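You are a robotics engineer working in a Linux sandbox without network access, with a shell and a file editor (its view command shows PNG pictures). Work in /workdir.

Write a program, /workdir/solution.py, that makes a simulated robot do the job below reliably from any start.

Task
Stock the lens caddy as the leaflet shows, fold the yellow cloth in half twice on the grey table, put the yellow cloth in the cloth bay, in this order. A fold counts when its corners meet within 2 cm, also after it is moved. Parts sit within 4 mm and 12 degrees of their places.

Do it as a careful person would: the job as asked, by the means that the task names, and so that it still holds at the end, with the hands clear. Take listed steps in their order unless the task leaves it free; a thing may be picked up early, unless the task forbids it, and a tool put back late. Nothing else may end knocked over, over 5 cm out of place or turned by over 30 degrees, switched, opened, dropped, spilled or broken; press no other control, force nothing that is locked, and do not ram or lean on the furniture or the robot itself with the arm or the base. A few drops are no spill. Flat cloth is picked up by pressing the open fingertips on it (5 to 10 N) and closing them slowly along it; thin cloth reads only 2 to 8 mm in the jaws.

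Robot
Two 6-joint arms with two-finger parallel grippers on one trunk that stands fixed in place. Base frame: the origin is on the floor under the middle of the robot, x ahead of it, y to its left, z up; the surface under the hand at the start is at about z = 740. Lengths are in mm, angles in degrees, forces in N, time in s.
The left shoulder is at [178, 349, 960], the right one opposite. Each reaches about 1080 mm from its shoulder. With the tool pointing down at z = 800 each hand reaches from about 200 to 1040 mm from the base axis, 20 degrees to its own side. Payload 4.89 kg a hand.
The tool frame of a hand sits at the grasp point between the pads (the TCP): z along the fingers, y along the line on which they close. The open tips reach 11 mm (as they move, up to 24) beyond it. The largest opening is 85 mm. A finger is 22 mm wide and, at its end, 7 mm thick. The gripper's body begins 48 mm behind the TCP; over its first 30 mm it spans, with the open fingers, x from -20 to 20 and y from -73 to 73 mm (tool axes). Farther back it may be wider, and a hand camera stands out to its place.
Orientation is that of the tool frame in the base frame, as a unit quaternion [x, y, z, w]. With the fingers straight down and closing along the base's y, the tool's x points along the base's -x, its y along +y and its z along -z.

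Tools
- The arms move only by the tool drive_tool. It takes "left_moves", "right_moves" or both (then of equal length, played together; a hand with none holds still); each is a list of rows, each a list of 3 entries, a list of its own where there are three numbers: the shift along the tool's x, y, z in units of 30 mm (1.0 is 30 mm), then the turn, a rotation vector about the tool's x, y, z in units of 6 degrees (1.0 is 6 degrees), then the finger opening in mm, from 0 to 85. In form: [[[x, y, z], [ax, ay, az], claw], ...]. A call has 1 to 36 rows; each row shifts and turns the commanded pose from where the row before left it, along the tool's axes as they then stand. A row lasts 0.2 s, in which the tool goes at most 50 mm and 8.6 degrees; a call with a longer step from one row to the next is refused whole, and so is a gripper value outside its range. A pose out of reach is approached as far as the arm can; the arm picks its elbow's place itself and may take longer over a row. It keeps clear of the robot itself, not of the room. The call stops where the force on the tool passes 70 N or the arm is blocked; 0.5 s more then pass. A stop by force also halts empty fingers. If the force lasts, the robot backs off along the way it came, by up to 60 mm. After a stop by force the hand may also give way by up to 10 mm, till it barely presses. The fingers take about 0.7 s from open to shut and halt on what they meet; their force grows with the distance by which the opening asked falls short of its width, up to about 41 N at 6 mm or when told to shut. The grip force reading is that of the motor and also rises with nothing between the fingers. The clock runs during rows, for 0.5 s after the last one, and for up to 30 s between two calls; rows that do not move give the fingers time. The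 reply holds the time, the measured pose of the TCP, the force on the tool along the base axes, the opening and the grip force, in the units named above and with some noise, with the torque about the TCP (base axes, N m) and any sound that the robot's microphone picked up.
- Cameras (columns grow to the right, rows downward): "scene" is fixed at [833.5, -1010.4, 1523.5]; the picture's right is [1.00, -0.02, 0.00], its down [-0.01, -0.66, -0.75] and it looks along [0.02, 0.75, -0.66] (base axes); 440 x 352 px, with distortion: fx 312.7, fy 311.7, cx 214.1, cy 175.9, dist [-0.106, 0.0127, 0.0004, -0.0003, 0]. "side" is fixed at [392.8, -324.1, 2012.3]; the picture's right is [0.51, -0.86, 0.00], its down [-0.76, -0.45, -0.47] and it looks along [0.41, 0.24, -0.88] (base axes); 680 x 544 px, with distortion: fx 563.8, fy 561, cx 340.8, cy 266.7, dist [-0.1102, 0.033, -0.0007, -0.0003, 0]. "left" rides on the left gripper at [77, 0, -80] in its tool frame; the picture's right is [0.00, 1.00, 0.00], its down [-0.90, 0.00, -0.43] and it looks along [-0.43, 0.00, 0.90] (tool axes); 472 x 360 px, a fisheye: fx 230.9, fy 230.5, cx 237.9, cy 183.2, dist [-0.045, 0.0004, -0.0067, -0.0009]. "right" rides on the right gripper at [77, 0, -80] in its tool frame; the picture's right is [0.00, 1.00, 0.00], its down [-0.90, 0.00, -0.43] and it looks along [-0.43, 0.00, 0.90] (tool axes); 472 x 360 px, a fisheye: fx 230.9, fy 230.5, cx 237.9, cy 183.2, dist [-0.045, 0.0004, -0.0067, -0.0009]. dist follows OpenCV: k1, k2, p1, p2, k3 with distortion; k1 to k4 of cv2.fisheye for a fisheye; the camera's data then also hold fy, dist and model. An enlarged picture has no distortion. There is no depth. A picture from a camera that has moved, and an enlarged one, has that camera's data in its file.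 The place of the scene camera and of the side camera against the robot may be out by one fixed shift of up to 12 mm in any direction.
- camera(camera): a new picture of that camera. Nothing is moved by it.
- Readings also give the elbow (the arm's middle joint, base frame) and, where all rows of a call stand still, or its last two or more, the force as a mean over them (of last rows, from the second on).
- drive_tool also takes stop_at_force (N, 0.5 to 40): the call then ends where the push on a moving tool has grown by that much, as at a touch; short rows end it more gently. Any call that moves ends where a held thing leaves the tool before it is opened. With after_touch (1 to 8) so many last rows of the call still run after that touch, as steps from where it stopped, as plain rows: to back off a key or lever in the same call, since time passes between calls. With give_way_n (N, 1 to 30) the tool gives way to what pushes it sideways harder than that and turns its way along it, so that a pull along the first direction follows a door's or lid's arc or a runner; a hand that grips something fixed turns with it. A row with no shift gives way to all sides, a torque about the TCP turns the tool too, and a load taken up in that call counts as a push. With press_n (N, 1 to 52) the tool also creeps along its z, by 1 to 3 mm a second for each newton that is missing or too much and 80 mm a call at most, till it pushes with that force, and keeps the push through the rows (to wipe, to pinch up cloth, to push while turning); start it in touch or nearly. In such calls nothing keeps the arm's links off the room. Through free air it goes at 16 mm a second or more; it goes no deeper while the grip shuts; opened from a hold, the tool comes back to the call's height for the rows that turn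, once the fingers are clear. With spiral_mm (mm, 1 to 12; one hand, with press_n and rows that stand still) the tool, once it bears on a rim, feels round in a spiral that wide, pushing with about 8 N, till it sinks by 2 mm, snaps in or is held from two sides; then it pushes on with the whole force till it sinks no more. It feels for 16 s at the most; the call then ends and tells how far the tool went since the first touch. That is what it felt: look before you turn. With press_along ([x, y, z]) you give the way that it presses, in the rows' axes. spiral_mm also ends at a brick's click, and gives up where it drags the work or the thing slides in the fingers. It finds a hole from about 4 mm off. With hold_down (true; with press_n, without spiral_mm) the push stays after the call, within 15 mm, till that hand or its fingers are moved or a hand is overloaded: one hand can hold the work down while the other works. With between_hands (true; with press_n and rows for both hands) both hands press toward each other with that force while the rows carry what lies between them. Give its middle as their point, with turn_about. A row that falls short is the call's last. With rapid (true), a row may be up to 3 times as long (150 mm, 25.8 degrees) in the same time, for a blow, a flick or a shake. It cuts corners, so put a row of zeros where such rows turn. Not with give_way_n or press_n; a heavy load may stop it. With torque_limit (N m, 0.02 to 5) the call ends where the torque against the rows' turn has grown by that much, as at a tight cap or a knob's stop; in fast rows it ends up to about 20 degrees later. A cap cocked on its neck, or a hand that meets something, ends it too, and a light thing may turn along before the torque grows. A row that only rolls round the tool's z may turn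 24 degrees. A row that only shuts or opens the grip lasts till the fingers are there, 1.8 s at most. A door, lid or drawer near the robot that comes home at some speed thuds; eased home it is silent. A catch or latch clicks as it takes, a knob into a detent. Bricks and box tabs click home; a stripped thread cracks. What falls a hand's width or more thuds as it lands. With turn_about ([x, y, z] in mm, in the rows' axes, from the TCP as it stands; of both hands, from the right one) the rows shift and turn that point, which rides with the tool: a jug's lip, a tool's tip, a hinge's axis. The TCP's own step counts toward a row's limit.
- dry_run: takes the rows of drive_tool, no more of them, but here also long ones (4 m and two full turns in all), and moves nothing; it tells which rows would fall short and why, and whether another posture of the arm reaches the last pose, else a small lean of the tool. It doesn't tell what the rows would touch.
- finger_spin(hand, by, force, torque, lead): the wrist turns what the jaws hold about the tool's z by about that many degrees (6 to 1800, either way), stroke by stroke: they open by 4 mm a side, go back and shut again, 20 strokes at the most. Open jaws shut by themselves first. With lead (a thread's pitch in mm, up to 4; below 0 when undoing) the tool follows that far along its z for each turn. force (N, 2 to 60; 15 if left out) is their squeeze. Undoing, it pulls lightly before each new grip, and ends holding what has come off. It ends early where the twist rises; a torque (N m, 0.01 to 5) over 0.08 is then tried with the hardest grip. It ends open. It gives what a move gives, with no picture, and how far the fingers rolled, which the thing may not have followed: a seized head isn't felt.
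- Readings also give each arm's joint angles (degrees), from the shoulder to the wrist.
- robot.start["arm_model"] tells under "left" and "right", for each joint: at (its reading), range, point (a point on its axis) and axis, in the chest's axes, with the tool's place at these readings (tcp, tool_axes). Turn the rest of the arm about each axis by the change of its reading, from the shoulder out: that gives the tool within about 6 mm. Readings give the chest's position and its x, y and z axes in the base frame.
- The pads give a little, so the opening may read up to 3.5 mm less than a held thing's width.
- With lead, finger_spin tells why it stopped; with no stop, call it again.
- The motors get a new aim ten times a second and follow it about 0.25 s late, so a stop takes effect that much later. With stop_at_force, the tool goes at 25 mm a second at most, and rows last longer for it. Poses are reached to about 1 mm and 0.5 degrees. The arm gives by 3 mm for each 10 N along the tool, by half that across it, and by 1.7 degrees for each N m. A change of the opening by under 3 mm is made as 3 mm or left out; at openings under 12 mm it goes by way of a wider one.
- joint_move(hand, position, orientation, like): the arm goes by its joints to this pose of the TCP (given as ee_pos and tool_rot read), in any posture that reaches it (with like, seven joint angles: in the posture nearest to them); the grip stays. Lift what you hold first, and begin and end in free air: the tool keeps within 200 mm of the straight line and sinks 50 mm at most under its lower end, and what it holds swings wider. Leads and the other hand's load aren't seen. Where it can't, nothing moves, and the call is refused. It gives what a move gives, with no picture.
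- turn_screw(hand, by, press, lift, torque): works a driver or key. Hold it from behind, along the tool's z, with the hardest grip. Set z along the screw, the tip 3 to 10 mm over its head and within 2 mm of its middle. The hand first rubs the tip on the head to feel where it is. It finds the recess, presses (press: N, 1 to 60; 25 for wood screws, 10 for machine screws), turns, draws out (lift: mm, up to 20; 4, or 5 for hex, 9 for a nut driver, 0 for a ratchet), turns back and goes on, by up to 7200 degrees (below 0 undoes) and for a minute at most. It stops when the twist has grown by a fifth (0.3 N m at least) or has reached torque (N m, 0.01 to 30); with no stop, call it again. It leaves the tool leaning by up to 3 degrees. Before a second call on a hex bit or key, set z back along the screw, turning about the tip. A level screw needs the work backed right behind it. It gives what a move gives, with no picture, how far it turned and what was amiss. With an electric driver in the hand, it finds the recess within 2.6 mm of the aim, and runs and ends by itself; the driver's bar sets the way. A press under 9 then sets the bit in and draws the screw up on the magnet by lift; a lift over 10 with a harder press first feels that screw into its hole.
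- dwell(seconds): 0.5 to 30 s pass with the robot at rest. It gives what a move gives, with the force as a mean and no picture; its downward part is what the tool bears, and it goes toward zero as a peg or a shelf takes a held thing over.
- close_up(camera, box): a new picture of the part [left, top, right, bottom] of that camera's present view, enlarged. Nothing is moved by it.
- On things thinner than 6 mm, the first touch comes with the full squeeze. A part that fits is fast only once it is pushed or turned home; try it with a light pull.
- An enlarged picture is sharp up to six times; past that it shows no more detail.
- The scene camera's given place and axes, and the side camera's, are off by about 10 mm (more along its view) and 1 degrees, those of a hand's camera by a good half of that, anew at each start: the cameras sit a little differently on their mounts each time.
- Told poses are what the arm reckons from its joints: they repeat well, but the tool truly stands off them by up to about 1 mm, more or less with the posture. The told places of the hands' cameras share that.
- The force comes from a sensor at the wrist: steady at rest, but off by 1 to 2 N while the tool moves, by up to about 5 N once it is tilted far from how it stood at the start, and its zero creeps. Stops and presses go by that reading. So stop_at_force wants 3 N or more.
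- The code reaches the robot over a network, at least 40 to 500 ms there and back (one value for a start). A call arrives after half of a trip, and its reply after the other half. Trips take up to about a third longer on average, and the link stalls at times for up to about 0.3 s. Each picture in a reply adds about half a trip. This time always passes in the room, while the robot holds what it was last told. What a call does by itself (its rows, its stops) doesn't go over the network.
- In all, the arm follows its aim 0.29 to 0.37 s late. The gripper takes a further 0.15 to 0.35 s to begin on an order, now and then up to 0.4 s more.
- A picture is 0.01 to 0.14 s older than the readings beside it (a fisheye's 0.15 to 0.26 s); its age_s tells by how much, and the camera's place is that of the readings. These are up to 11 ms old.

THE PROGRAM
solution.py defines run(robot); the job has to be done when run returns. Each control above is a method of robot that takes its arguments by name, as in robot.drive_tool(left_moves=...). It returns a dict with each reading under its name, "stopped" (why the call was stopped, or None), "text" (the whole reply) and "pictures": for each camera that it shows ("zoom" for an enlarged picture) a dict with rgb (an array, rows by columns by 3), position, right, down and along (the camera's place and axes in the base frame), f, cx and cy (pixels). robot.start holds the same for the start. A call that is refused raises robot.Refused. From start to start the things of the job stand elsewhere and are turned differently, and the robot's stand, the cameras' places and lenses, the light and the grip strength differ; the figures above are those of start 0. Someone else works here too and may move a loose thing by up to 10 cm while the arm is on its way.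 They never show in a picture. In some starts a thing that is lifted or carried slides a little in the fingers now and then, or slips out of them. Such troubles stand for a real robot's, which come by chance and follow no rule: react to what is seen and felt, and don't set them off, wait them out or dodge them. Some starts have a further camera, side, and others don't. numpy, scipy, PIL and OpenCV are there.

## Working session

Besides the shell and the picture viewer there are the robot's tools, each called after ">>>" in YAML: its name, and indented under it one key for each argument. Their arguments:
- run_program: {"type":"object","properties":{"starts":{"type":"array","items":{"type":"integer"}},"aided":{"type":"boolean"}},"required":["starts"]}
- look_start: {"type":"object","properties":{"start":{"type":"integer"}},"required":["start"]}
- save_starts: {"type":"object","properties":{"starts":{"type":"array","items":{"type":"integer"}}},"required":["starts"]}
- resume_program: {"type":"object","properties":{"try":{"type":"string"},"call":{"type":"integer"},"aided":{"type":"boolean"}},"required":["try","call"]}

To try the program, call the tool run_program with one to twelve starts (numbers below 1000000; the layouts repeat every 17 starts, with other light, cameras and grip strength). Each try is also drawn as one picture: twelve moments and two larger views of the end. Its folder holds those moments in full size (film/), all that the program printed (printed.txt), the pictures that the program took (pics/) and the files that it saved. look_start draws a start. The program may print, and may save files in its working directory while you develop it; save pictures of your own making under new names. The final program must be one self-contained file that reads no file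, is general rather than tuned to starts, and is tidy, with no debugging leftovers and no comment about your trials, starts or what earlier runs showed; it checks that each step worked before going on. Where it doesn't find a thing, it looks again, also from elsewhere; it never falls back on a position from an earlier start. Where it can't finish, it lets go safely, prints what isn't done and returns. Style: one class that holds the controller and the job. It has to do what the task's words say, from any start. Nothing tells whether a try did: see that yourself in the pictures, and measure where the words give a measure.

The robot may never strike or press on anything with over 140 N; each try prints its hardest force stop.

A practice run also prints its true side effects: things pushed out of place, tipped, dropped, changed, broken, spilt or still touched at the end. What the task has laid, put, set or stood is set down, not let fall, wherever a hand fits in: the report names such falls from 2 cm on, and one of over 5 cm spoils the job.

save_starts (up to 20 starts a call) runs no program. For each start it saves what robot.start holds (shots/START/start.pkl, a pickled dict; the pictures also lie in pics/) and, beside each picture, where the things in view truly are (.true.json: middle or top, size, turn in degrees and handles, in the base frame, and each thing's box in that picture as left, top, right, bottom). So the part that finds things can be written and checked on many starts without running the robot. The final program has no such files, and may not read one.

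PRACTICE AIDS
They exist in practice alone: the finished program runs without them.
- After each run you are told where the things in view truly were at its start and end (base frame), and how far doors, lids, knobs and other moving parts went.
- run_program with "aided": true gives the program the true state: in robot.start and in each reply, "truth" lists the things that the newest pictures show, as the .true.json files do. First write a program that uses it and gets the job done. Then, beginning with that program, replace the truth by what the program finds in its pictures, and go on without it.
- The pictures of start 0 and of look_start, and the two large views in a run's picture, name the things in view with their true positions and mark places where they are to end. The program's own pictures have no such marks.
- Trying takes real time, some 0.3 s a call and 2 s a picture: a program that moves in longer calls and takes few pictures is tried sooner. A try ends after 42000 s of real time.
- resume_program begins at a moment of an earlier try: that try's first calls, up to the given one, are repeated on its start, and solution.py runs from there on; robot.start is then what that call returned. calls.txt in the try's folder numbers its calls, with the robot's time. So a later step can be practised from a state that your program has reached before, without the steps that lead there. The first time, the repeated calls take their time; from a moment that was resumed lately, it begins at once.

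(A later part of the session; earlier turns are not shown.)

```bash
cd /workdir && cat src/50_stock.py src/80_job.py
```

```text
    # ------------------------------------------------------- stocking the caddy

    def obstacles(self, name):
        """Points on the caddy and on every part but this one."""
        top = self.plane(-CADDY_HALF, CADDY_HALF + 1, 7.0, CADDY_TOP).reshape(-1, 3)
        wall = (CADDY_HALF - np.abs(top[:, :2])).min(1) < 5
        foam = top[top[:, 1] < BAY_MIDDLE[1] - BAY_HALF[1]] - (CADDY_TOP - FOAM_TOP) * UP
        parts = [self.surface(other, body) for other, body in self.parts.items() if other != name]
        return np.vstack([self.in_caddy(top[wall]), self.in_caddy(foam), self.heap, *parts])

    def grasp(self, name, foot, yaw, pitch):
        """The pose that has an upright part at this place between the pads."""
        height, width = PARTS[name]["hold"]
        pose = np.array([0, 0, 0, yaw, pitch, 0], float)
        lean = np.radians(abs(pitch))
        pinch = foot + (height + 10 * np.cos(lean) + 11 * np.sin(lean)) * UP
        pose[:3] = pinch - self.attitude(pose).apply((self.tip_length(width) - 10) * UP)
        return pose

    def room(self, pose, opening, points):
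        """The room round the working hand on its way down to a pose, up to 12 mm; below zero it can't go there."""
        way = [self.raised(pose, by) for by in (0, 15, 35, 60, 125)]
        if self.corners(pose, opening)[:, 2].min() < TABLE_Z + 1:
            return -1.0
        if not all(self.fits(WORKER, passed, 0, opening) for passed in way):
            return -1.0
        return min(12.0, *(self.gap(passed, opening, points) for passed in way[:4]))

    def roomiest(self, name, pose_at, opening):
        """Of the poses that a function gives for each yaw, the one with the most room, and that room."""
        place = pose_at(0)[:3]
        points = self.obstacles(name)
        points = points[np.linalg.norm(points[:, :2] - place[:2], axis=1) < 260]
        poses = {turn: pose_at(self.bearing(WORKER, place) + turn) for turn in range(-140, 141, 10)}
        rooms = {turn: self.room(pose, opening, points) - abs(turn) / 100 for turn, pose in poses.items()}
        turn = max(rooms, key=rooms.get)
        return rooms[turn], poses[turn]

    def plan(self, name):
        """The pose and opening with which to pick a part so that it can also be set into its hole."""
        width, plans = PARTS[name]["hold"][1], []
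        for pitch in (0, 10, -10, 20, -20, 30, 40):
            put = self.roomiest(name, lambda yaw: self.grasp(name, self.hole(name), yaw, pitch), width + RELEASE)[0]
            for spare in (18, 9):
                room, pose = self.roomiest(name, lambda yaw: self.grasp(name, self.parts[name][0], yaw, pitch), width + spare)
                if room > -0.9:
                    plans.append((min(room, put + 2, spare / 2) - abs(pitch) / 10, pose, width + spare))
            if plans and max(plan[0] for plan in plans) > 5:
                break
        self.note("plan", name, *max(plans, key=lambda plan: plan[0], default=[None]))
        return max(plans, key=lambda plan: plan[0])[1:] if plans else None

    def unmoved(self, picture):
        """Whether the loose parts in this picture still are where they were seen."""
        for name, body in self.parts.items():
            clear = self.without(picture, set(self.parts) - {name})
            if name not in self.stocked and self.shows(clear, self.surface(name, body)):
                if self.search(picture, self.part_shape(name), body, 8, 2.0)[1] < 0.2:
                    self.note("moved", name, picture=picture, shape=self.part_shape(name), body=body)
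                    return False
        return True

    def pick(self, name):
        """Takes an upright part up; tells whether it is in the hand."""
        found = self.inspect(name, self.parts[name], 14)
        if found is None or not self.unmoved(self.look(WORKER)):
            return False
        self.parts[name] = found
        plan = self.plan(name)
        if plan is None:
            return False
        pose, self.opening[WORKER] = plan
        height = PARTS[name]["hold"][0]
        if self.travel(WORKER, self.raised(pose, CARRY - height), pose[2] + CARRY, rest=2):
            return False
        for rise in (self.height(name) + 8 - height, 0):
            found = self.fit_part(name, self.look(WORKER, self.around(name, self.parts[name], 8)), self.parts[name], 8)
            if found is not None:
                self.parts[name] = found
                pose = self.grasp(name, found[0], *pose[3:5])
            if found is None or self.lower(self.raised(pose, rise)) > 2:
                self.go(WORKER, self.raised(pose, CARRY))
                return False
        return self.take(name)

    def lower(self, pose, step=5.0):
        """Brings the working hand over a pose and down to it till it touches; returns the height left."""
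        over = np.r_[pose[:2], self.pose(WORKER)[2], pose[3:]]
        self.go(WORKER, over, pose, step=step, rest=2, stop_at_force=6)
        return self.pose(WORKER)[2] - pose[2]

    def take(self, name):
        """Shuts the fingers on a part and lifts it; tells whether it came along."""
        self.jaws({WORKER: PARTS[name]["hold"][1] - SQUEEZE}, 5)
        self.note("grip", name, self.width(WORKER), self.now[WORKER + "_grip_force"], self.now[WORKER + "_force"])
        here, (foot, rotation) = self.pose(WORKER), self.parts[name]
        back = self.attitude(here).inv()
        axis = self.unit(back.apply(rotation.apply(UP)) * [1, 0, 1])
        swing = Rotation.from_euler("y", np.arctan2(axis[0], axis[2]))
        self.held, self.in_hand = name, (back.apply(foot - here[:3]) * [1, 0, 1], swing)
        if self.holds():
            self.go(WORKER, self.raised(here, 10), step=5.0)
        if self.holds():
            self.go(WORKER, self.raised(here, TABLE_Z + CARRY - min(foot[2], here[2])), step=25.0, rest=2)
        return self.holds()

    def holds(self):
        """Whether the jaws still stand on the part. If they don't, the hand is opened and drawn up."""
        if self.held and "left the tool" in (self.now["stopped"] or ""):
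            self.jaws({WORKER: self.opening[WORKER]}, 4)
        if self.held and not self.opening[WORKER] + 1.0 < self.width(WORKER) < PARTS[self.held]["hold"][1] + 7:
            self.note("LOST", self.held, self.width(WORKER), self.pose(WORKER))
            self.let_go()
        return self.held is not None

    def let_go(self):
        """Opens the fingers a little and draws them straight up."""
        self.jaws({WORKER: max(PARTS[self.held]["hold"][1], self.width(WORKER)) + RELEASE}, 4)
        self.held = None
        here = self.pose(WORKER)
        self.go(WORKER, self.raised(here, max(0.0, TABLE_Z + 165 - here[2])), step=25.0, rest=2)

    def carried(self):
        """The held part as it stands in the room now."""
        pose = self.pose(WORKER)
        rotation = self.attitude(pose)
        self.parts[self.held] = pose[:3] + rotation.apply(self.in_hand[0]), rotation * self.in_hand[1]
        return self.parts[self.held]

    def fit_held(self, picture):
        """Sees how far the part has slid in the fingers; tells whether it could be made out."""
        name = self.held
        pose, outline = self.pose(WORKER), self.part_shape(name)
        rotation = self.attitude(pose)
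        pinch, (foot, upright) = pose[:3] + rotation.apply(12 * UP), self.carried()
        squash = max(0.0, 1 - (self.width(WORKER) + 1.2) / PARTS[name]["hold"][1])
        across = upright.inv().apply(rotation.apply([0, 1, 0]))

        def shape(picture, body):
            points, tangents, _ = outline(picture, body)
            points = points - squash * np.outer(points @ across, across)
            telling = np.abs(tangents @ across) > 0.6
            telling |= np.arange(len(points)) % 4 == 0
            return points[telling], tangents[telling], {}

        slides = self.plane((-8, -8), (8.1, 18), 1.0, 0)[..., [0, 2, 1]]
        fits = []
        for tilt in (0, -6, 6, -12, 12, -18, 18):
            swing = Rotation.from_rotvec(rotation.apply([0, tilt, 0]), degrees=True)
            start = pinch + swing.apply(foot - pinch), swing * upright
            scores = self.sweep(picture, shape, start, rotation.apply(slides.reshape(-1, 3)), 1.0)
            scores = scores.reshape(slides.shape[:2])
            peaks = scores == ndimage.maximum_filter(scores, 4)
            for slide in slides[peaks][np.argsort(-scores[peaks])[:1 if tilt else 4]]:
                body = start[0] + rotation.apply(slide), start[1]
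                body, quality = self.align(picture, shape, body, [0.5, 0, 0.5, 0, 1 if tilt else 0, 0], (1.0,), rotation)
                score = self.sweep(picture, shape, body, np.zeros((1, 3)), 0.5)[0] + quality / 3
                fits.append((score - 0.004 * np.linalg.norm(slide) - (0.07 + 0.003 * abs(tilt) if tilt else 0), quality, tilt, body))
        score, quality, tilt, body = max(fits, key=lambda fit: fit[0])
        self.note("held", name, score, quality, rotation.inv().apply(body[0] - foot), tilt, self.width(WORKER), picture=picture, shape=shape, body=body)
        if score < 0.45:
            return False
        self.in_hand = rotation.inv().apply(body[0] - pose[:3]), rotation.inv() * body[1]
        self.carried()
        return True

    def placing(self, foot, yaw, tilt=0.0):
        """The pose at this yaw that has the held part's foot at a place, upright or at a tilt."""
        axis = self.in_hand[1].apply(UP)
        upright = np.degrees(np.arctan2(-axis[0], -axis[2]))
        pose = np.array([0, 0, 0, yaw, upright - np.sign(upright) * tilt, 0])
        pose[:3] = foot - self.attitude(pose).apply(self.in_hand[0])
        return pose

    def insert(self):
        """Sets the held part into its hole; tells whether it went home."""
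        name = self.held
        for _ in range(2):
            room, pose = self.roomiest(name, lambda yaw: self.placing(self.hole(name), yaw), PARTS[name]["hold"][1] + RELEASE)
            pose = self.raised(pose, CARRY)
            if room < -0.9 or self.travel(WORKER, pose, pose[2], step=30.0, rest=2) or not self.holds():
                return False
            picture = self.look(WORKER)
            self.fit_held(picture)
            if self.follow_caddy(picture, 12):
                break
            self.find_things()
        else:
            return False
        for rise in (FOAM_TOP + 8, FOAM_TOP + 2):
            if self.lower(self.placing(self.hole(name) + rise * UP, pose[3])) > 2:
                self.go(WORKER, self.raised(self.pose(WORKER), 6), rest=2)
            if not self.holds():
                return False
            view = [self.around(name, self.carried(), 8), self.around(name, (self.hole(name), self.caddy[1]), 30)]
            picture = self.look(WORKER, np.vstack(view))
            self.fit_held(picture)
            if not self.follow_caddy(picture, 4) and not self.follow_caddy(self.look(WORKER), 8):
                return False
        home = self.placing(self.hole(name), pose[3])
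        self.settle(WORKER, self.raised(home, FOAM_TOP))
        left = self.lower(self.raised(home, -4), 2.0) - 4
        self.note("insert", name, self.pose(WORKER) - home, self.now[WORKER + "_force"])
        if left > 5 and self.holds():
            down = self.attitude(home).inv().apply(-UP).tolist()
            self.drive({WORKER: self.still(WORKER, 4)}, press_n=9, spiral_mm=4, press_along=down)
            self.note("spiral", self.pose(WORKER) - home)
        return self.holds() and self.pose(WORKER)[2] < home[2] + 7

    def seated(self, name, picture):
        """Whether a picture shows a part sitting upright at the bottom of its hole."""
        shape, home = self.part_shape(name), (self.hole(name), Rotation.identity())
        self.parts[name] = home
        nearer = [other for other in self.parts if other != name and self.height(other) > self.height(name) - 25]
        clear = self.without(picture, nearer)
        body, quality = self.align(clear, shape, home, [1, 1, 2, 1, 1, 0])
        score = self.sweep(clear, shape, body, np.zeros((1, 3)), 1.5)[0]
        top = self.height(name) * UP
        miss = body[0] + body[1].apply(top) - home[0] - top
        self.note("seated", name, score, quality, miss, self.tilt(body), picture=picture, shape=shape, body=body)
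        return quality > 0.55 and score > 0.25 and np.hypot(*miss[:2]) < 5.5 and miss[2] < 8 and self.tilt(body) < 8

    def check_seat(self, name):
        """Looks, from one side after another, whether a part sits in its hole, and keeps the count."""
        home = self.hole(name), self.caddy[1]
        self.stocked.discard(name)
        for turn in (0, 90, -90):
            if self.go_see(home[0] + 40 * UP, 240, turn, 15) and self.seated(name, self.look(WORKER, self.around(name, home, 15))):
                self.stocked.add(name)
                return True
        return False

    def set_down(self):
        """Stands the held part on a free place of the table, or lays it there if it can't be turned so far."""
        name, here = self.held, self.pose(WORKER)
        self.go(WORKER, self.raised(here, max(0.0, TRAVEL_Z - here[2])), step=25.0, rest=2)
        if not self.holds():
            return
        self.fit_held(self.look(WORKER))
        tilt, radius = (0, 0) if abs(self.placing(here[:3], 0)[4]) < 72 else (90, PARTS[name]["hole"][2] - 1)
        places = self.plane(self.table[1] - [np.ptp(self.table[:, 0]) - 70, 680], self.table[1] - 70, 20.0, TABLE_Z).reshape(-1, 3)
        free = np.linalg.norm(places[:, None, :2] - self.obstacles(name)[::3, :2], axis=-1).min(1)
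        free *= [self.ground(place) == TABLE_Z for place in places]
        order = np.argsort(np.linalg.norm(places - here[:3], axis=1) / 20 - np.minimum(free, 85))
        options = [self.roomiest(name, lambda yaw: self.placing(place + radius * UP, yaw, tilt), PARTS[name]["hold"][1] + RELEASE)
                   for place in places[order[:24:3]]]
        pose = max(options, key=lambda option: min(option[0], 8))[1]
        self.travel(WORKER, self.raised(pose, CARRY), step=25.0, rest=2)
        if self.holds():
            self.fit_held(self.look(WORKER))
            pose = self.placing(self.carried()[0] * [1, 1, 0] + (TABLE_Z + radius) * UP, pose[3], tilt)
            self.lower(self.raised(pose, 12))
            self.lower(self.raised(pose, -12), 2.0)
        if self.holds():
            self.note("set down", name, self.carried()[0], self.tilt(self.carried()), self.pose(WORKER))
            self.let_go()

    def take_fallen(self, name):
        """Takes a fallen part up in a way that lets the hand turn it upright; tells whether it is held."""
        body, (height, width) = self.parts[name], PARTS[name]["hold"]
        axis, points, plans = body[1].apply(UP), self.obstacles(name), []
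        floor = self.surface(name, body)[:, 2].min() + 2.5
        for yaw in self.wrap(self.heading(axis) + np.arange(0, 360, 30), self.bearing(WORKER, body[0])):
            ahead, aside, up = self.turn(-yaw).apply(axis)
            swing = np.degrees(np.arctan2(ahead, up))
            swing -= 90 * np.sign(swing) * (abs(swing) > 125)
            for pitch, along, spare in product(range(-60, 61, 10), (8, 0, 16), (22, 12)):
                if abs(aside) < 0.1 and -66 < pitch + swing < 52:
                    pose = np.array([0, 0, 0, yaw, pitch, 0], float)
                    pose[:3] = body[0] + (height + along) * axis - self.attitude(pose).apply((self.tip_length(width) - 10) * UP)
                    lift = max(0.0, floor - self.corners(pose, width)[:32, 2].min())
                    room = self.room(self.raised(pose, lift), width + spare, points)
                    ease = min(room, spare / 2) - max(abs(pitch), abs(pitch + swing)) / 10 - abs(along - 8) / 8
                    plans += [(ease, self.raised(pose, lift), width + spare)] if room >= 0 else []
        self.note("fallen plan", name, *max(plans, key=lambda plan: plan[0], default=[None]))
        if not plans:
            return False
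        _, pose, self.opening[WORKER] = max(plans, key=lambda plan: plan[0])
        if self.travel(WORKER, self.raised(pose, CARRY)) or self.lower(pose) > 4:
            self.go(WORKER, self.raised(pose, CARRY))
            return False
        return self.take(name)

    def stock(self, name):
        """Puts one part into its hole; tells whether it sits there."""
        for attempt in range(7):
            if attempt or name not in self.parts:
                self.opening[WORKER] = 85.0
                self.note("again", name, picture=self.look(WORKER))
                self.find_things()
            if name not in self.parts:
                if attempt > 1:
                    return False
            elif np.linalg.norm(self.parts[name][0] - self.hole(name)) < 6 and self.check_seat(name):
                return True
            elif self.tilt(self.parts[name]) > 8:
                self.take_fallen(name)
            elif self.pick(name) and self.insert():
                self.let_go()
                if self.check_seat(name):
                    return True
            if self.holds():
                self.set_down()
        return False

    # ----------------------------------------------------------------- the job

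    def prepare(self):
        """Finds the table and the things on it, and how both hands' cameras sit."""
        self.find_table()
        self.find_things()
        for _ in range(2):
            self.park(WORKER)
            if self.calibrate(OTHER[WORKER]):
                break
            self.park(OTHER[WORKER])
            self.find_things()
        self.park(OTHER[WORKER])

    def stock_caddy(self):
        """Puts every part that isn't in its hole there, in the leaflet's order."""
        for name in PARTS:
            self.stock(name)

    def survey_room(self):
        """Brings the map of the table up to date; returns the place near which the cloth lies, or None."""
        pictures = self.overview("right")
        self.leaflet = self.spot_leaflet(pictures)
        self.map_room()
        points = self.spot_cloth(pictures)
        return np.median(points, 0) if len(points) else None

    def fold_and_stow(self):
        """Folds the cloth twice and puts it into the bay, beginning anew wherever a step has turned out badly."""
        near = self.survey_room()
        while True:
            near, side = self.fold_across(self.spread(near))
            cloth = self.find_cloth(near)
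            self.pairs("fold1")
            if not side or self.misfit(cloth, [CLOTH / 2, CLOTH]) > 26:
                continue
            near, side = self.fold_again(cloth)
            self.park(OTHER[WORKER])
            if not self.check_caddy():
                self.find_things()
            self.map_room()
            cloth = self.find_cloth(near)
            self.pairs("fold2")
            if not side or self.misfit(cloth, [CLOTH / 2, CLOTH / 2]) > 30:
                continue
            self.stowed = self.stow(cloth)
            near = self.in_caddy(BAY_MIDDLE)
            for by in (5, 8):
                cloth = self.find_cloth(near)
                self.pairs("stowed")
                if not self.stowed:
                    return
                self.snug(cloth, side, by)
            self.find_cloth(near)
            self.pairs("snug")
            return
```

```bash
cd /workdir && cat src/60_cloth_see.py src/65_cloth_hands.py
```

```text
    # ---------------------------------------------------------- seeing the cloth

    def spot_cloth(self, pictures):
        """Points all over the cloth, roughly; none if the pictures don't show it."""
        grid = self.plane(self.table[0], self.table[1], 8.0, TABLE_Z + 20)
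        yellow = self.share(pictures, [self.coloured(picture, "yellow") for picture in pictures], grid)[0]
        return grid[ndimage.binary_opening(yellow > 0.5, iterations=2)]

    def cloth_mask(self, picture, pixels, least):
        """Which of a grid of pixels show the largest yellow patch; None if it has fewer than so many."""
        yellow = self.sample(self.coloured(picture, "yellow"), pixels) > 0.5
        patches = ndimage.label(ndimage.binary_opening(ndimage.binary_closing(yellow, iterations=2)))[0]
        sizes = np.bincount(patches.ravel(), minlength=2)[1:]
        if sizes.max() < least:
            return None
        mask = ndimage.binary_fill_holes(patches == 1 + sizes.argmax())
        tone = self.sample(picture["tone"], pixels)
        tint = 1 - tone[..., 2] / np.maximum(tone[..., 0], 0.05)
        mask = (ndimage.binary_erosion(mask, iterations=3)
                | ndimage.binary_dilation(mask, iterations=2) & (tint > 0.62 * np.median(tint[mask])))
        return ndimage.gaussian_filter(mask.astype(float), 1.0) > 0.5

    def trace(self, picture, low, high):
        """The cloth as a picture shows it from above, mapped at 1 mm to the pixel between two places; or None.

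        depth is the distance from its outline, positive inside, and rough how much it is creased.
        """
        grid = self.plane(low, high, 1.0, self.ground((low + high) / 2) + 2)
        pixels = self.project(picture, grid)
        tone = self.sample(picture["tone"], pixels)
        mask = self.cloth_mask(picture, pixels, 0.07 * CLOTH ** 2)
        if mask is None:
            return None
        outline = max(cv2.findContours(mask.astype(np.uint8), cv2.RETR_EXTERNAL, cv2.CHAIN_APPROX_NONE)[0], key=len)
        outline = ndimage.gaussian_filter1d(outline[:, 0, ::-1].astype(float), 1.5, axis=0, mode="wrap")
        run = np.cumsum(np.linalg.norm(outline - np.roll(outline, 1, 0), axis=1))
        outline = np.stack([np.interp(np.arange(0, run[-1], 1.0), run, axis, period=run[-1]) for axis in outline.T], -1)
        depth = ndimage.distance_transform_edt(mask) - ndimage.distance_transform_edt(~mask)
        shade = np.log(tone[..., :2].mean(-1) + 0.05)
        rough = ndimage.gaussian_gradient_magnitude(shade, 2.0) * (depth > 5)
        shown = ndimage.binary_erosion(self.sample(picture["open"], pixels) > 0.99)
        return dict(grid=grid, origin=grid[0, 0, :2], depth=depth, rough=rough, outline=outline + grid[0, 0, :2],
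                    middle=grid[mask].mean(0), area=mask.sum() / CLOTH ** 2, whole=shown[depth > -4].all())

    def relief(self, pictures, grid):
        """How high the cloth stands over a grid: the level at which its weave matches in pictures taken side by side."""
        levels = np.arange(-7.5, 50, 1.5)
        layers = [np.dstack([np.log(picture["rgb"][..., :2].mean(-1) + 8), picture["open"] * self.coloured(picture, "yellow")])
                  for picture in pictures]
        costs = []
        for level in levels:
            weaves, missed = [], 0.0
            for picture, layer in zip(pictures, layers):
                shade, yellow = cv2.split(self.sample(layer, self.project(picture, grid + level * UP)))
                weave = ndimage.gaussian_filter(shade, 1.0) - ndimage.gaussian_filter(shade, (1.0, 3.5))
                weaves.append(weave / np.sqrt(cv2.GaussianBlur(weave ** 2, (0, 0), 3.0) + 1e-6))
                missed += (1 - yellow) / len(pictures)
            costs.append(cv2.GaussianBlur(np.var(weaves, 0) + 0.6 * missed, (0, 0), 4.0))
        best = np.clip(np.argmin(costs, 0), 1, len(levels) - 2)
        below, at, above = np.take_along_axis(np.array(costs), np.array([best - 1, best, best + 1]), 0)
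        return levels[best] + 1.5 * np.clip((below - above) / np.maximum(2 * (below + above - 2 * at), 1e-6), -1, 1)

    def mapped(self, cloth, key, points):
        """The values of one of the cloth's maps at these points."""
        return self.sample(cloth[key], (np.asarray(points)[..., :2] - cloth["origin"])[..., ::-1], -300.0)

    def bends(self, cloth, arm):
        """The angle at each point of the outline between the points that far along it on both sides."""
        outline = cloth["outline"]
        ahead, behind = (self.unit(np.roll(outline, shift, 0) - outline) for shift in (-arm, arm))
        angles = np.degrees(np.arccos(np.clip(np.sum(ahead * behind, -1), -1, 1)))
        return np.where(self.mapped(cloth, "depth", outline + 11 * self.unit(ahead + behind)) > 0, angles, 180)

    def vertices(self, cloth):
        """The outline's corners, each with its place, its angle and the ends of its two straight sides.

        clean tells how flat and square it is, and trust how likely it is a corner of the cloth itself:
        those are sharp, where a fold is round, and often have a whole side of the cloth beside them.
        """
        outline, angles = cloth["outline"], self.bends(cloth, 22)
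        tips = np.clip(ndimage.minimum_filter1d(self.bends(cloth, 6), 17, mode="wrap"), 100, 150)
        found = []
        for index in np.flatnonzero((angles == ndimage.minimum_filter1d(angles, 41, mode="wrap")) & (angles < 145)):
            place, ways, ends = outline[index], [], []
            for way in (1, -1):
                side = np.roll(outline, -index, 0)[::way][4:int(1.1 * CLOTH)]
                ways.append(self.unit(side[30:50].mean(0) - side[:12].mean(0)))
                lengths = [length for length in range(10, len(side), 3)
                           if self.bow(side[:length]) < 2.5 + 0.035 * length]
                ends.append(side[max(lengths, default=10)])
            angle = np.degrees(np.arccos(ways[0] @ ways[1]))
            patch = self.plane((6, 6), (56, 56), 2.0, 0)[..., :2].reshape(-1, 2)
            rough = np.percentile(self.mapped(cloth, "rough", place + patch[patch.sum(1) < 70] @ ways), 95)
            runs = np.linalg.norm(ends - place, axis=1)
            clean = np.exp(-((angle - 90) / 24) ** 2 - (rough / 0.022) ** 2) * min(1.0, runs.min() / 60)
            whole = np.exp(-((runs - 0.97 * CLOTH) / 20) ** 2).max()
            odds = np.exp((116 - tips[index]) / 10 + 1.7 * whole + 1.9 * clean + 0.09 * max(0, 75 - angle))
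            found.append(dict(place=place, angle=angle, ends=ends, clean=clean, trust=odds / (1 + odds)))
        return found

    def bow(self, line):
        """How far a line of points strays from the chord between its ends."""
        along = self.unit(line[-1] - line[0])
        return np.abs((line - line[0]) @ [-along[1], along[0]]).max()

    def see_cloth(self, near):
        """Looks down on the cloth near a place till it is wholly in view; returns its map, or None."""
        hands = HANDS if self.ground(near) > TABLE_Z else HANDS[::-1]
        for hand, distance in ((hands[0], 370), (hands[0], 370), (hands[0], 450), (hands[1], 450)):
            middle = np.r_[near[:2], self.ground(near) + 2]
            poses = [self.viewpoint(hand, middle + [0, aside, 0], distance, 0) for aside in (0, 60, -60)]
            if any(pose is None for pose in poses):
                continue
            self.park(OTHER[hand])
            self.opening[hand] = 85.0
            self.travel(hand, poses[0], rest=2)
            cloth = self.trace(self.look(hand), middle - 280, middle + 280)
            if cloth is not None and cloth["whole"]:
                low, high = cloth["outline"].min(0) - 20, cloth["outline"].max(0) + 20
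                bounds = np.c_[cloth["outline"], np.full(len(cloth["outline"]), middle[2])][::10, None] + 25 * AROUND
                pictures = [self.look(hand, bounds)]
                for pose in poses[1:]:
                    self.go(hand, pose, rest=3)
                    pictures.append(self.look(hand, bounds))
                cloth = self.trace(pictures[0], low, high)
                self.keep("cloth", dict(p=pictures, t=self.truth("yellow cloth"), low=low, high=high))
            if cloth is not None and cloth["whole"]:
                return dict(cloth, height=self.relief(pictures, cloth["grid"]))
            near = near if cloth is None else cloth["middle"]
        return None

    def leeway(self, points):
        """How far these points lie inside the free part of the table."""
        return self.sample(self.free, (points[..., :2] - self.table[0] + 200)[..., ::-1] / 4, -200.0)

    def find_cloth(self, near):
        """The cloth's map, from near a place or else from wherever on the table it lies."""
        for hand in (*HANDS[::-1], None):
            cloth = None if near is None else self.see_cloth(near)
            if cloth is not None:
                self.cl("STATE")
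                return cloth
            points = self.spot_cloth(self.overview(hand)) if hand else []
            near = np.median(points, 0) if len(points) else None
        raise self.Unfinished("the cloth was not found")

    def map_room(self):
        """Maps the free part of the table and fills what stands on it with balls."""
        grid = self.plane(self.table[0] - 200, self.table[1] + 200, 4.0, TABLE_Z)
        local = self.caddy[1].inv().apply(grid.reshape(-1, 3) - self.caddy[0]).reshape(grid.shape)
        outside = (np.abs(local[..., :2]) - CADDY_HALF).max(-1)
        free = ((grid[..., :2] > self.table[0]) & (grid[..., :2] < self.table[1])).all(-1) & (outside > 0)
        walls = (np.abs(outside + 2) < 2) | (outside < 0) & (np.abs(local[..., 1] - BAY_MIDDLE[1] + BAY_HALF[1] + 2) < 2)
        balls = [np.insert(grid[walls][::3] + (CADDY_TOP - 5) * UP, 3, 5.0, axis=1)]
        for name, (foot, rotation) in self.parts.items():
            radius = PARTS[name]["hole"][2]
            axis = np.linspace(radius, self.height(name) - radius / 2, 5)[:, None] * rotation.apply(UP)
            balls.append(np.insert(foot + axis, 3, radius + 2, axis=1))
            free &= np.linalg.norm(grid[..., :2] - foot[:2], axis=-1) > radius + 10
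        if self.leaflet is not None:
            behind, aside, _ = np.moveaxis(grid - self.leaflet, -1, 0)
            free &= (behind < -8) | (behind > EASEL_DEPTH) | (np.abs(aside) > EASEL_HALF + 8)
            board = [self.leaflet + [6, y, 4] + share * EASEL_TOP for share in np.linspace(0, 1, 13)
                     for y in np.linspace(8 - EASEL_HALF, EASEL_HALF - 8, 15)]
            balls.append(np.insert(board, 3, 22.0, axis=1))
        self.free = 4 * (ndimage.distance_transform_edt(free) - ndimage.distance_transform_edt(~free))
        self.clutter = np.vstack(balls)

    # -------------------------------------------------------- handling the cloth

    def pinch_options(self, place, yaw, opening, cost=0.0):
        """Costs and poses at which the open fingertips stand on both sides of a place, at any pitch."""
        options, place = [], np.r_[place[:2], self.ground(place)]
        for pitch in range(-40, 41, 8):
            pose = np.array([0, 0, 0, yaw, pitch, 0], float)
            touch = [np.clip(pitch / 2, -7, 7), 0, self.tip_length(opening) + 1.5]
            pose[:3] = place - self.attitude(pose).apply(touch)
            options.append((cost + abs(pitch) / 6 + pitch ** 2 / 150, pose))
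        return options

    def ridge_options(self, hand, place, inward, opening):
        """Pinches that raise a ridge along a way into the cloth, with the camera outside it if that can be."""
        yaws = self.wrap(self.heading(inward) + np.array([0, 180]), self.bearing(hand, place))
        return [option for yaw, cost in zip(yaws, (0, 12)) for option in self.pinch_options(place, yaw, opening, cost)]

    def corner_options(self, hand, cloth, place, inward):
        """Pinches, at every yaw, as near to a place on the outline as can be; best with their ridge along a way inward.

        Both fingertips have to stand on the cloth unless it is bunched up between them.
        """
        spots = self.plane(place - 70, place + 70, 2.0, 0).reshape(-1, 3)
        spots = spots[(self.mapped(cloth, "depth", spots) > 7) & (spots[:, 0] > self.table[0][0] + 22)]
        bunched = self.mapped(cloth, "height", spots) > 9
        costs = np.linalg.norm(spots[:, :2] - place, axis=1) / 2
        costs += 0.7 * np.maximum(0, 14 - self.mapped(cloth, "depth", spots))
        costs += sum(25 * (np.linalg.norm(spots[:, :2] - miss[:2], axis=1) < 26) for miss in self.missed)
        options = []
        for askew in range(-180, 180, 15) if len(spots) else ():
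            yaw = self.wrap(self.heading(inward) + askew, self.bearing(hand, place))
            pads = self.turn(yaw).apply([[0, PINCH / 2 + 3, 0], [0, -PINCH / 2 - 3, 0]])
            short = np.maximum(0, 7 - self.mapped(cloth, "depth", spots[:, None] + pads).min(1))
            total = costs + np.where(short < 3.5, 0.7 * short, np.where(bunched, 6.0, 100.0))
            cost = total.min() + 9 * np.sin(np.radians(askew)) ** 2 + abs(askew) / 30
            options += self.pinch_options(spots[total.argmin()], yaw, PINCH, cost) if total.min() < 100 else []
        return options

    def unshifted(self, hand, cloth):
        """Whether a hand's camera shows the cloth where it was mapped."""
        picture = self.look(hand)
        grid = self.plane(self.tips(hand) - 90, self.tips(hand) + 90, 3.0, TABLE_Z + 3)
        yellow, shown = self.share([picture], [self.coloured(picture, "yellow")], grid)
        depth = self.mapped(cloth, "depth", grid)
        blur = np.percentile(cloth["height"][cloth["depth"] > 5], 95)
        inside, outside = (shown > 0) & (depth > 8 + blur / 2), (shown > 0) & (depth < -12 - 1.5 * blur)
        wrong = np.sum(inside & (yellow < 0.5)) + np.sum(outside & (yellow > 0.5))
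        self.note("unshifted", hand, wrong, inside.sum(), picture=picture if wrong > 20 else None)
        return wrong < 40 + 0.12 * inside.sum()

    def outside(self, hand, pose, middle, rise):
        """The pose raised, and drawn away from the middle between the hands as far as there is room."""
        away = np.r_[(pose[:2] - middle[:2]) / max(50.0, np.linalg.norm(pose[:2] - middle[:2])), 0, 0, 0, 0]
        options = [(-by, self.raised(pose, rise) + by * away) for by in (40, 20)]
        return next(self.allowed(hand, options, (0,)), (0, self.raised(pose, rise)))[1]

    def pinch(self, cloth, poses, heading, opening, anchor=None):
        """Pinches the cloth up with one hand or both, to draw it off along a heading; tells whether they hold it.

        While the jaws shut, the fingertips on the side of the anchor, a place, stand still.
        """
        across = self.turn(heading).apply([0, 1, 0])
        middle = np.mean([pose[:3] for pose in poses.values()], 0)
        self.opening.update({hand: opening for hand in poses})
        if not (self.assemble({hand: self.outside(hand, pose, middle, HOVER) for hand, pose in poses.items()})
                and self.sweep_to({hand: [self.raised(pose, 45)] for hand, pose in poses.items()}, step=25.0, rest=2)
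                and all(self.unshifted(hand, cloth) for hand in poses)):
            return False
        self.move({hand: [self.raised(pose, 20)] for hand, pose in poses.items()}, step=15.0)
        self.move({hand: [self.raised(pose, 2)] for hand, pose in poses.items()}, step=5.0, stop_at_force=5)
        self.facing = heading
        for hand, pose in poses.items():
            inward = 0 * UP if anchor is None else self.unit(np.r_[anchor[:2] - self.tips(hand)[:2], 0])
            self.pinched[hand] = dict(side=np.sign((pose[:3] - middle) @ across), twist=pose[3] - heading, pitch=pose[4],
                                      slide=self.turn(-pose[3]).apply(inward) * [0, 1, 0])
        self.gather(np.r_[opening, opening, np.arange(opening - 5, 0, -5), 0, 0, 0], 7)
        self.note("pinched", *[x for hand in poses for x in (hand, self.pose(hand), self.pose(hand)[:3] - poses[hand][:3], self.width(hand))])
        self.move({hand: [self.raised(self.pose(hand), 15)] for hand in poses}, step=8.0)
        self.missed += [pose[:3] for hand, pose in poses.items() if not self.grips(hand)]
        return self.holds_cloth()

    def gather(self, openings, press):
        """Takes the jaws through these openings with their tips pressed on the cloth, each hand along its slide."""
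        rows = {}
        for hand, grip in self.pinched.items():
            pose = self.pose(hand)
            way = self.attitude(pose).inv().apply(self.turn(pose[3]).apply(grip["slide"]))
            changes = np.diff(openings, prepend=self.opening[hand])
            rows[hand] = [[(-way * change / 60).tolist(), [0, 0, 0], float(opening)]
                          for opening, change in zip(openings, changes)]
            self.opening[hand] = float(openings[-1])
        self.drive(rows, press_n=press)

    def grips(self, hand):
        return self.width(hand) > 0.6

    def holds_cloth(self):
        return all(self.grips(hand) for hand in self.pinched)

    def sweep_to(self, ways, **options):
        """Moves the hands together; tells whether they got there."""
        stopped = self.move(ways, **options)
        short = max(np.linalg.norm(self.pose(hand)[:3] - way[-1][:3]) for hand, way in ways.items())
        if short > 10: self.note("SHORT", short, *[x for hand, way in ways.items() for x in (self.pose(hand), way[-1])], self.now["text"][:200])
        return not stopped and short < 10

    def hold(self):
        """The middle between the pinching fingertips, and their span."""
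        tips = np.array([self.tips(hand) for hand in self.pinched])
        return tips.mean(0), np.linalg.norm(tips[0] - tips[-1])

    def stance(self, middle, heading, span, grips=None):
        """The cost and the poses, leaning as little as they may, of holding the cloth in this way."""
        options = {}
        for hand, grip in (grips or self.pinched).items():
            place = middle + self.turn(heading).apply([0, grip["side"] * span / 2, 0])
            wanted = heading + grip["twist"]
            yaw = np.clip(wanted, *(self.bearing(hand, place) + np.array([-145, 145])))
            sideways = 1.5 if place[2] > TABLE_Z + 35 else 6.0
            options[hand] = [(np.hypot(pitch - grip["pitch"], sideways * roll) / 3 + abs(wanted - yaw),
                              self.tips_at(place, yaw, pitch, roll)) for pitch, roll in LEANS if sideways * abs(roll) < 150]
        return self.easiest(options)

    def bring(self, *stations, **options):
        """Carries the pinched cloth through stations of middle, heading and span; tells whether it got there."""
        middle, span = self.hold()
        last, ways = np.r_[middle, self.facing, span], []
        for station in (np.r_[station] for station in stations):
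            count = 1 + int(max(abs(station[3] - last[3]) / 25, np.linalg.norm(station[:3] - last[:3]) / 170))
            ways += [self.stance(at[:3], *at[3:])[1] for at in np.linspace(last, station, count + 1)[1:]]
            last = station
        if None in ways:
            self.note("NO STANCE", stations)
            return False
        self.facing = last[3]
        return self.sweep_to({hand: [way[hand] for way in ways] for hand in self.pinched}, **options) and self.holds_cloth()

    def stretch(self, most):
        """Draws the hands apart till the cloth between them is taut, and eases off a little."""
        middle, span = self.hold()
        poses = self.stance(middle, self.facing, most)[1]
        if poses is not None:
            self.move({hand: [pose] for hand, pose in poses.items()}, step=2.5, stop_at_force=3.5)
        middle, span = self.hold()
        self.note("stretched", span, self.now["left_force"], self.now["right_force"], self.width("left"), self.width("right"))
        return self.holds_cloth() and self.bring((middle, self.facing, span - 8), step=10.0, rest=2)

    def plan_lay(self, footprint, path, ends, headings, aim):
        """The stations along which the hanging cloth is laid on a free part of the table, or None.

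        The footprint and the path, as steps ahead and up, are given from where the hands' middle
        ends, with x along their heading. It ends at one of the ends, best with the cloth near the aim;
        headings rates each heading.
        """
        plans, span = [], self.hold()[1]
        for heading, awkward in headings.items():
            turn = self.turn(heading)
            room = self.leeway(ends[:, None] + turn.apply(footprint)).min(1)
            reach = np.linalg.norm(ends + turn.apply(footprint.mean(0)) - aim, axis=1)
            costs = 2 * np.maximum(0, 25 - room) + reach / 10 + awkward
            plans += [(costs[index], ends[index], heading) for index in np.argsort(costs)[:1 + 10 // len(headings)]]
        best = np.inf, None
        for cost, end, heading in sorted(plans, key=lambda plan: plan[0])[:10]:
            way = self.turn(heading).apply([1, 0, 0])
            stations = [(end + ahead * way + up * UP, heading, span) for ahead, up in path]
            if cost < best[0]:
                cost += sum(self.stance(*station)[0] for station in (*stations[:2], stations[-1])) / 3
                best = min(best, (cost, stations), key=lambda plan: plan[0])
        self.note("lay plan", best[0], best[1] and best[1][-1])
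        return best[1]

    def lay(self, depth, half_width, awkward):
        """Lays the cloth, which hangs this deep, out by drawing it along the table; tells whether that went as planned."""
        footprint = self.footprint((25, half_width), (-235, max(half_width, 85)), (-depth - DRAG, 20))
        path = [(-depth - DRAG, depth + 15), (-DRAG - 20, 35), (0, LOW)]
        ends = self.plane(self.table[0], self.table[1], 12.0, TABLE_Z).reshape(-1, 3)
        headings = {heading: awkward(heading) for heading in self.wrap(np.arange(0, 360, 15), self.facing)}
        stations = self.plan_lay(footprint, path, ends, headings, WORKPLACE)
        return (stations is not None and self.bring(stations[0], step=30.0, rest=6)
                and self.bring(*stations[1:], step=22.0, rest=2))

    def lay_over_edge(self, length, half_width, aim):
        """Lets the cloth hang down before the table and draws it in over the edge, which opens its hems.

        Tells whether that went as planned.
        """
        reach = length + 25
        footprint = self.footprint((20, half_width), (-length, half_width))
        path = [(-reach - 70, length + 40), (-reach - 55, 40), (-reach, 26), (-45, 22), (0, LOW)]
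        ends = self.plane(self.table[0] + [reach, 0], [self.table[0][0] + reach + 1, self.table[1][1]], 20.0, TABLE_Z)[0]
        stations = self.plan_lay(footprint, path, ends, {self.wrap(0.0, self.facing): 0}, aim)
        return (stations is not None and self.bring(stations[0], step=30.0, rest=3)
                and self.bring(*stations[1:], step=22.0, rest=2))

    def unpinch(self, smooth):
        """Sets the pinched cloth down, lowering it first if it still hangs, and lifts the hands off it.

        To smooth it, the fingertips press on it while they part, and come off it gently, as it is stretched then.
        Returns the place near which it lies.
        """
        (middle, span), hands = self.hold(), list(self.pinched)
        if middle[2] > self.ground(middle) + 30:
            places = self.plane(self.table[0], self.table[1], 20.0, TABLE_Z).reshape(-1, 3)
            place = places[np.argmax(np.minimum(self.leeway(places), 150) - np.linalg.norm(places - WORKPLACE, axis=1) / 5)]
            self.note("LOWERING", middle, place)
            self.bring((np.r_[place[:2], max(middle[2], TRAVEL_Z)], self.facing, span), step=25.0)
            self.bring((place + 18 * UP, self.facing, span), step=25.0)
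        middle = self.hold()[0]
        if smooth:
            self.move({hand: [self.raised(self.pose(hand), self.ground(middle) + 4 - self.tips(hand)[2])] for hand in hands},
                      step=5.0, stop_at_force=4)
            self.cl("touch")
            self.gather(np.r_[0, 0, 0, np.linspace(12, PINCH + 15, 9), PINCH + 15, PINCH + 15], 6)
            self.move({hand: [self.raised(self.pose(hand), 4)] for hand in hands}, step=0.6)
        else:
            self.jaws({hand: 30.0 for hand in hands}, 5)
        self.cl("opened")
        self.pinched = {}
        self.move({hand: [self.raised(self.pose(hand), 40)] for hand in hands}, step=10.0)
        self.move({hand: [self.outside(hand, self.pose(hand), middle, HOVER - 40)] for hand in hands}, step=25.0)
        return middle
```

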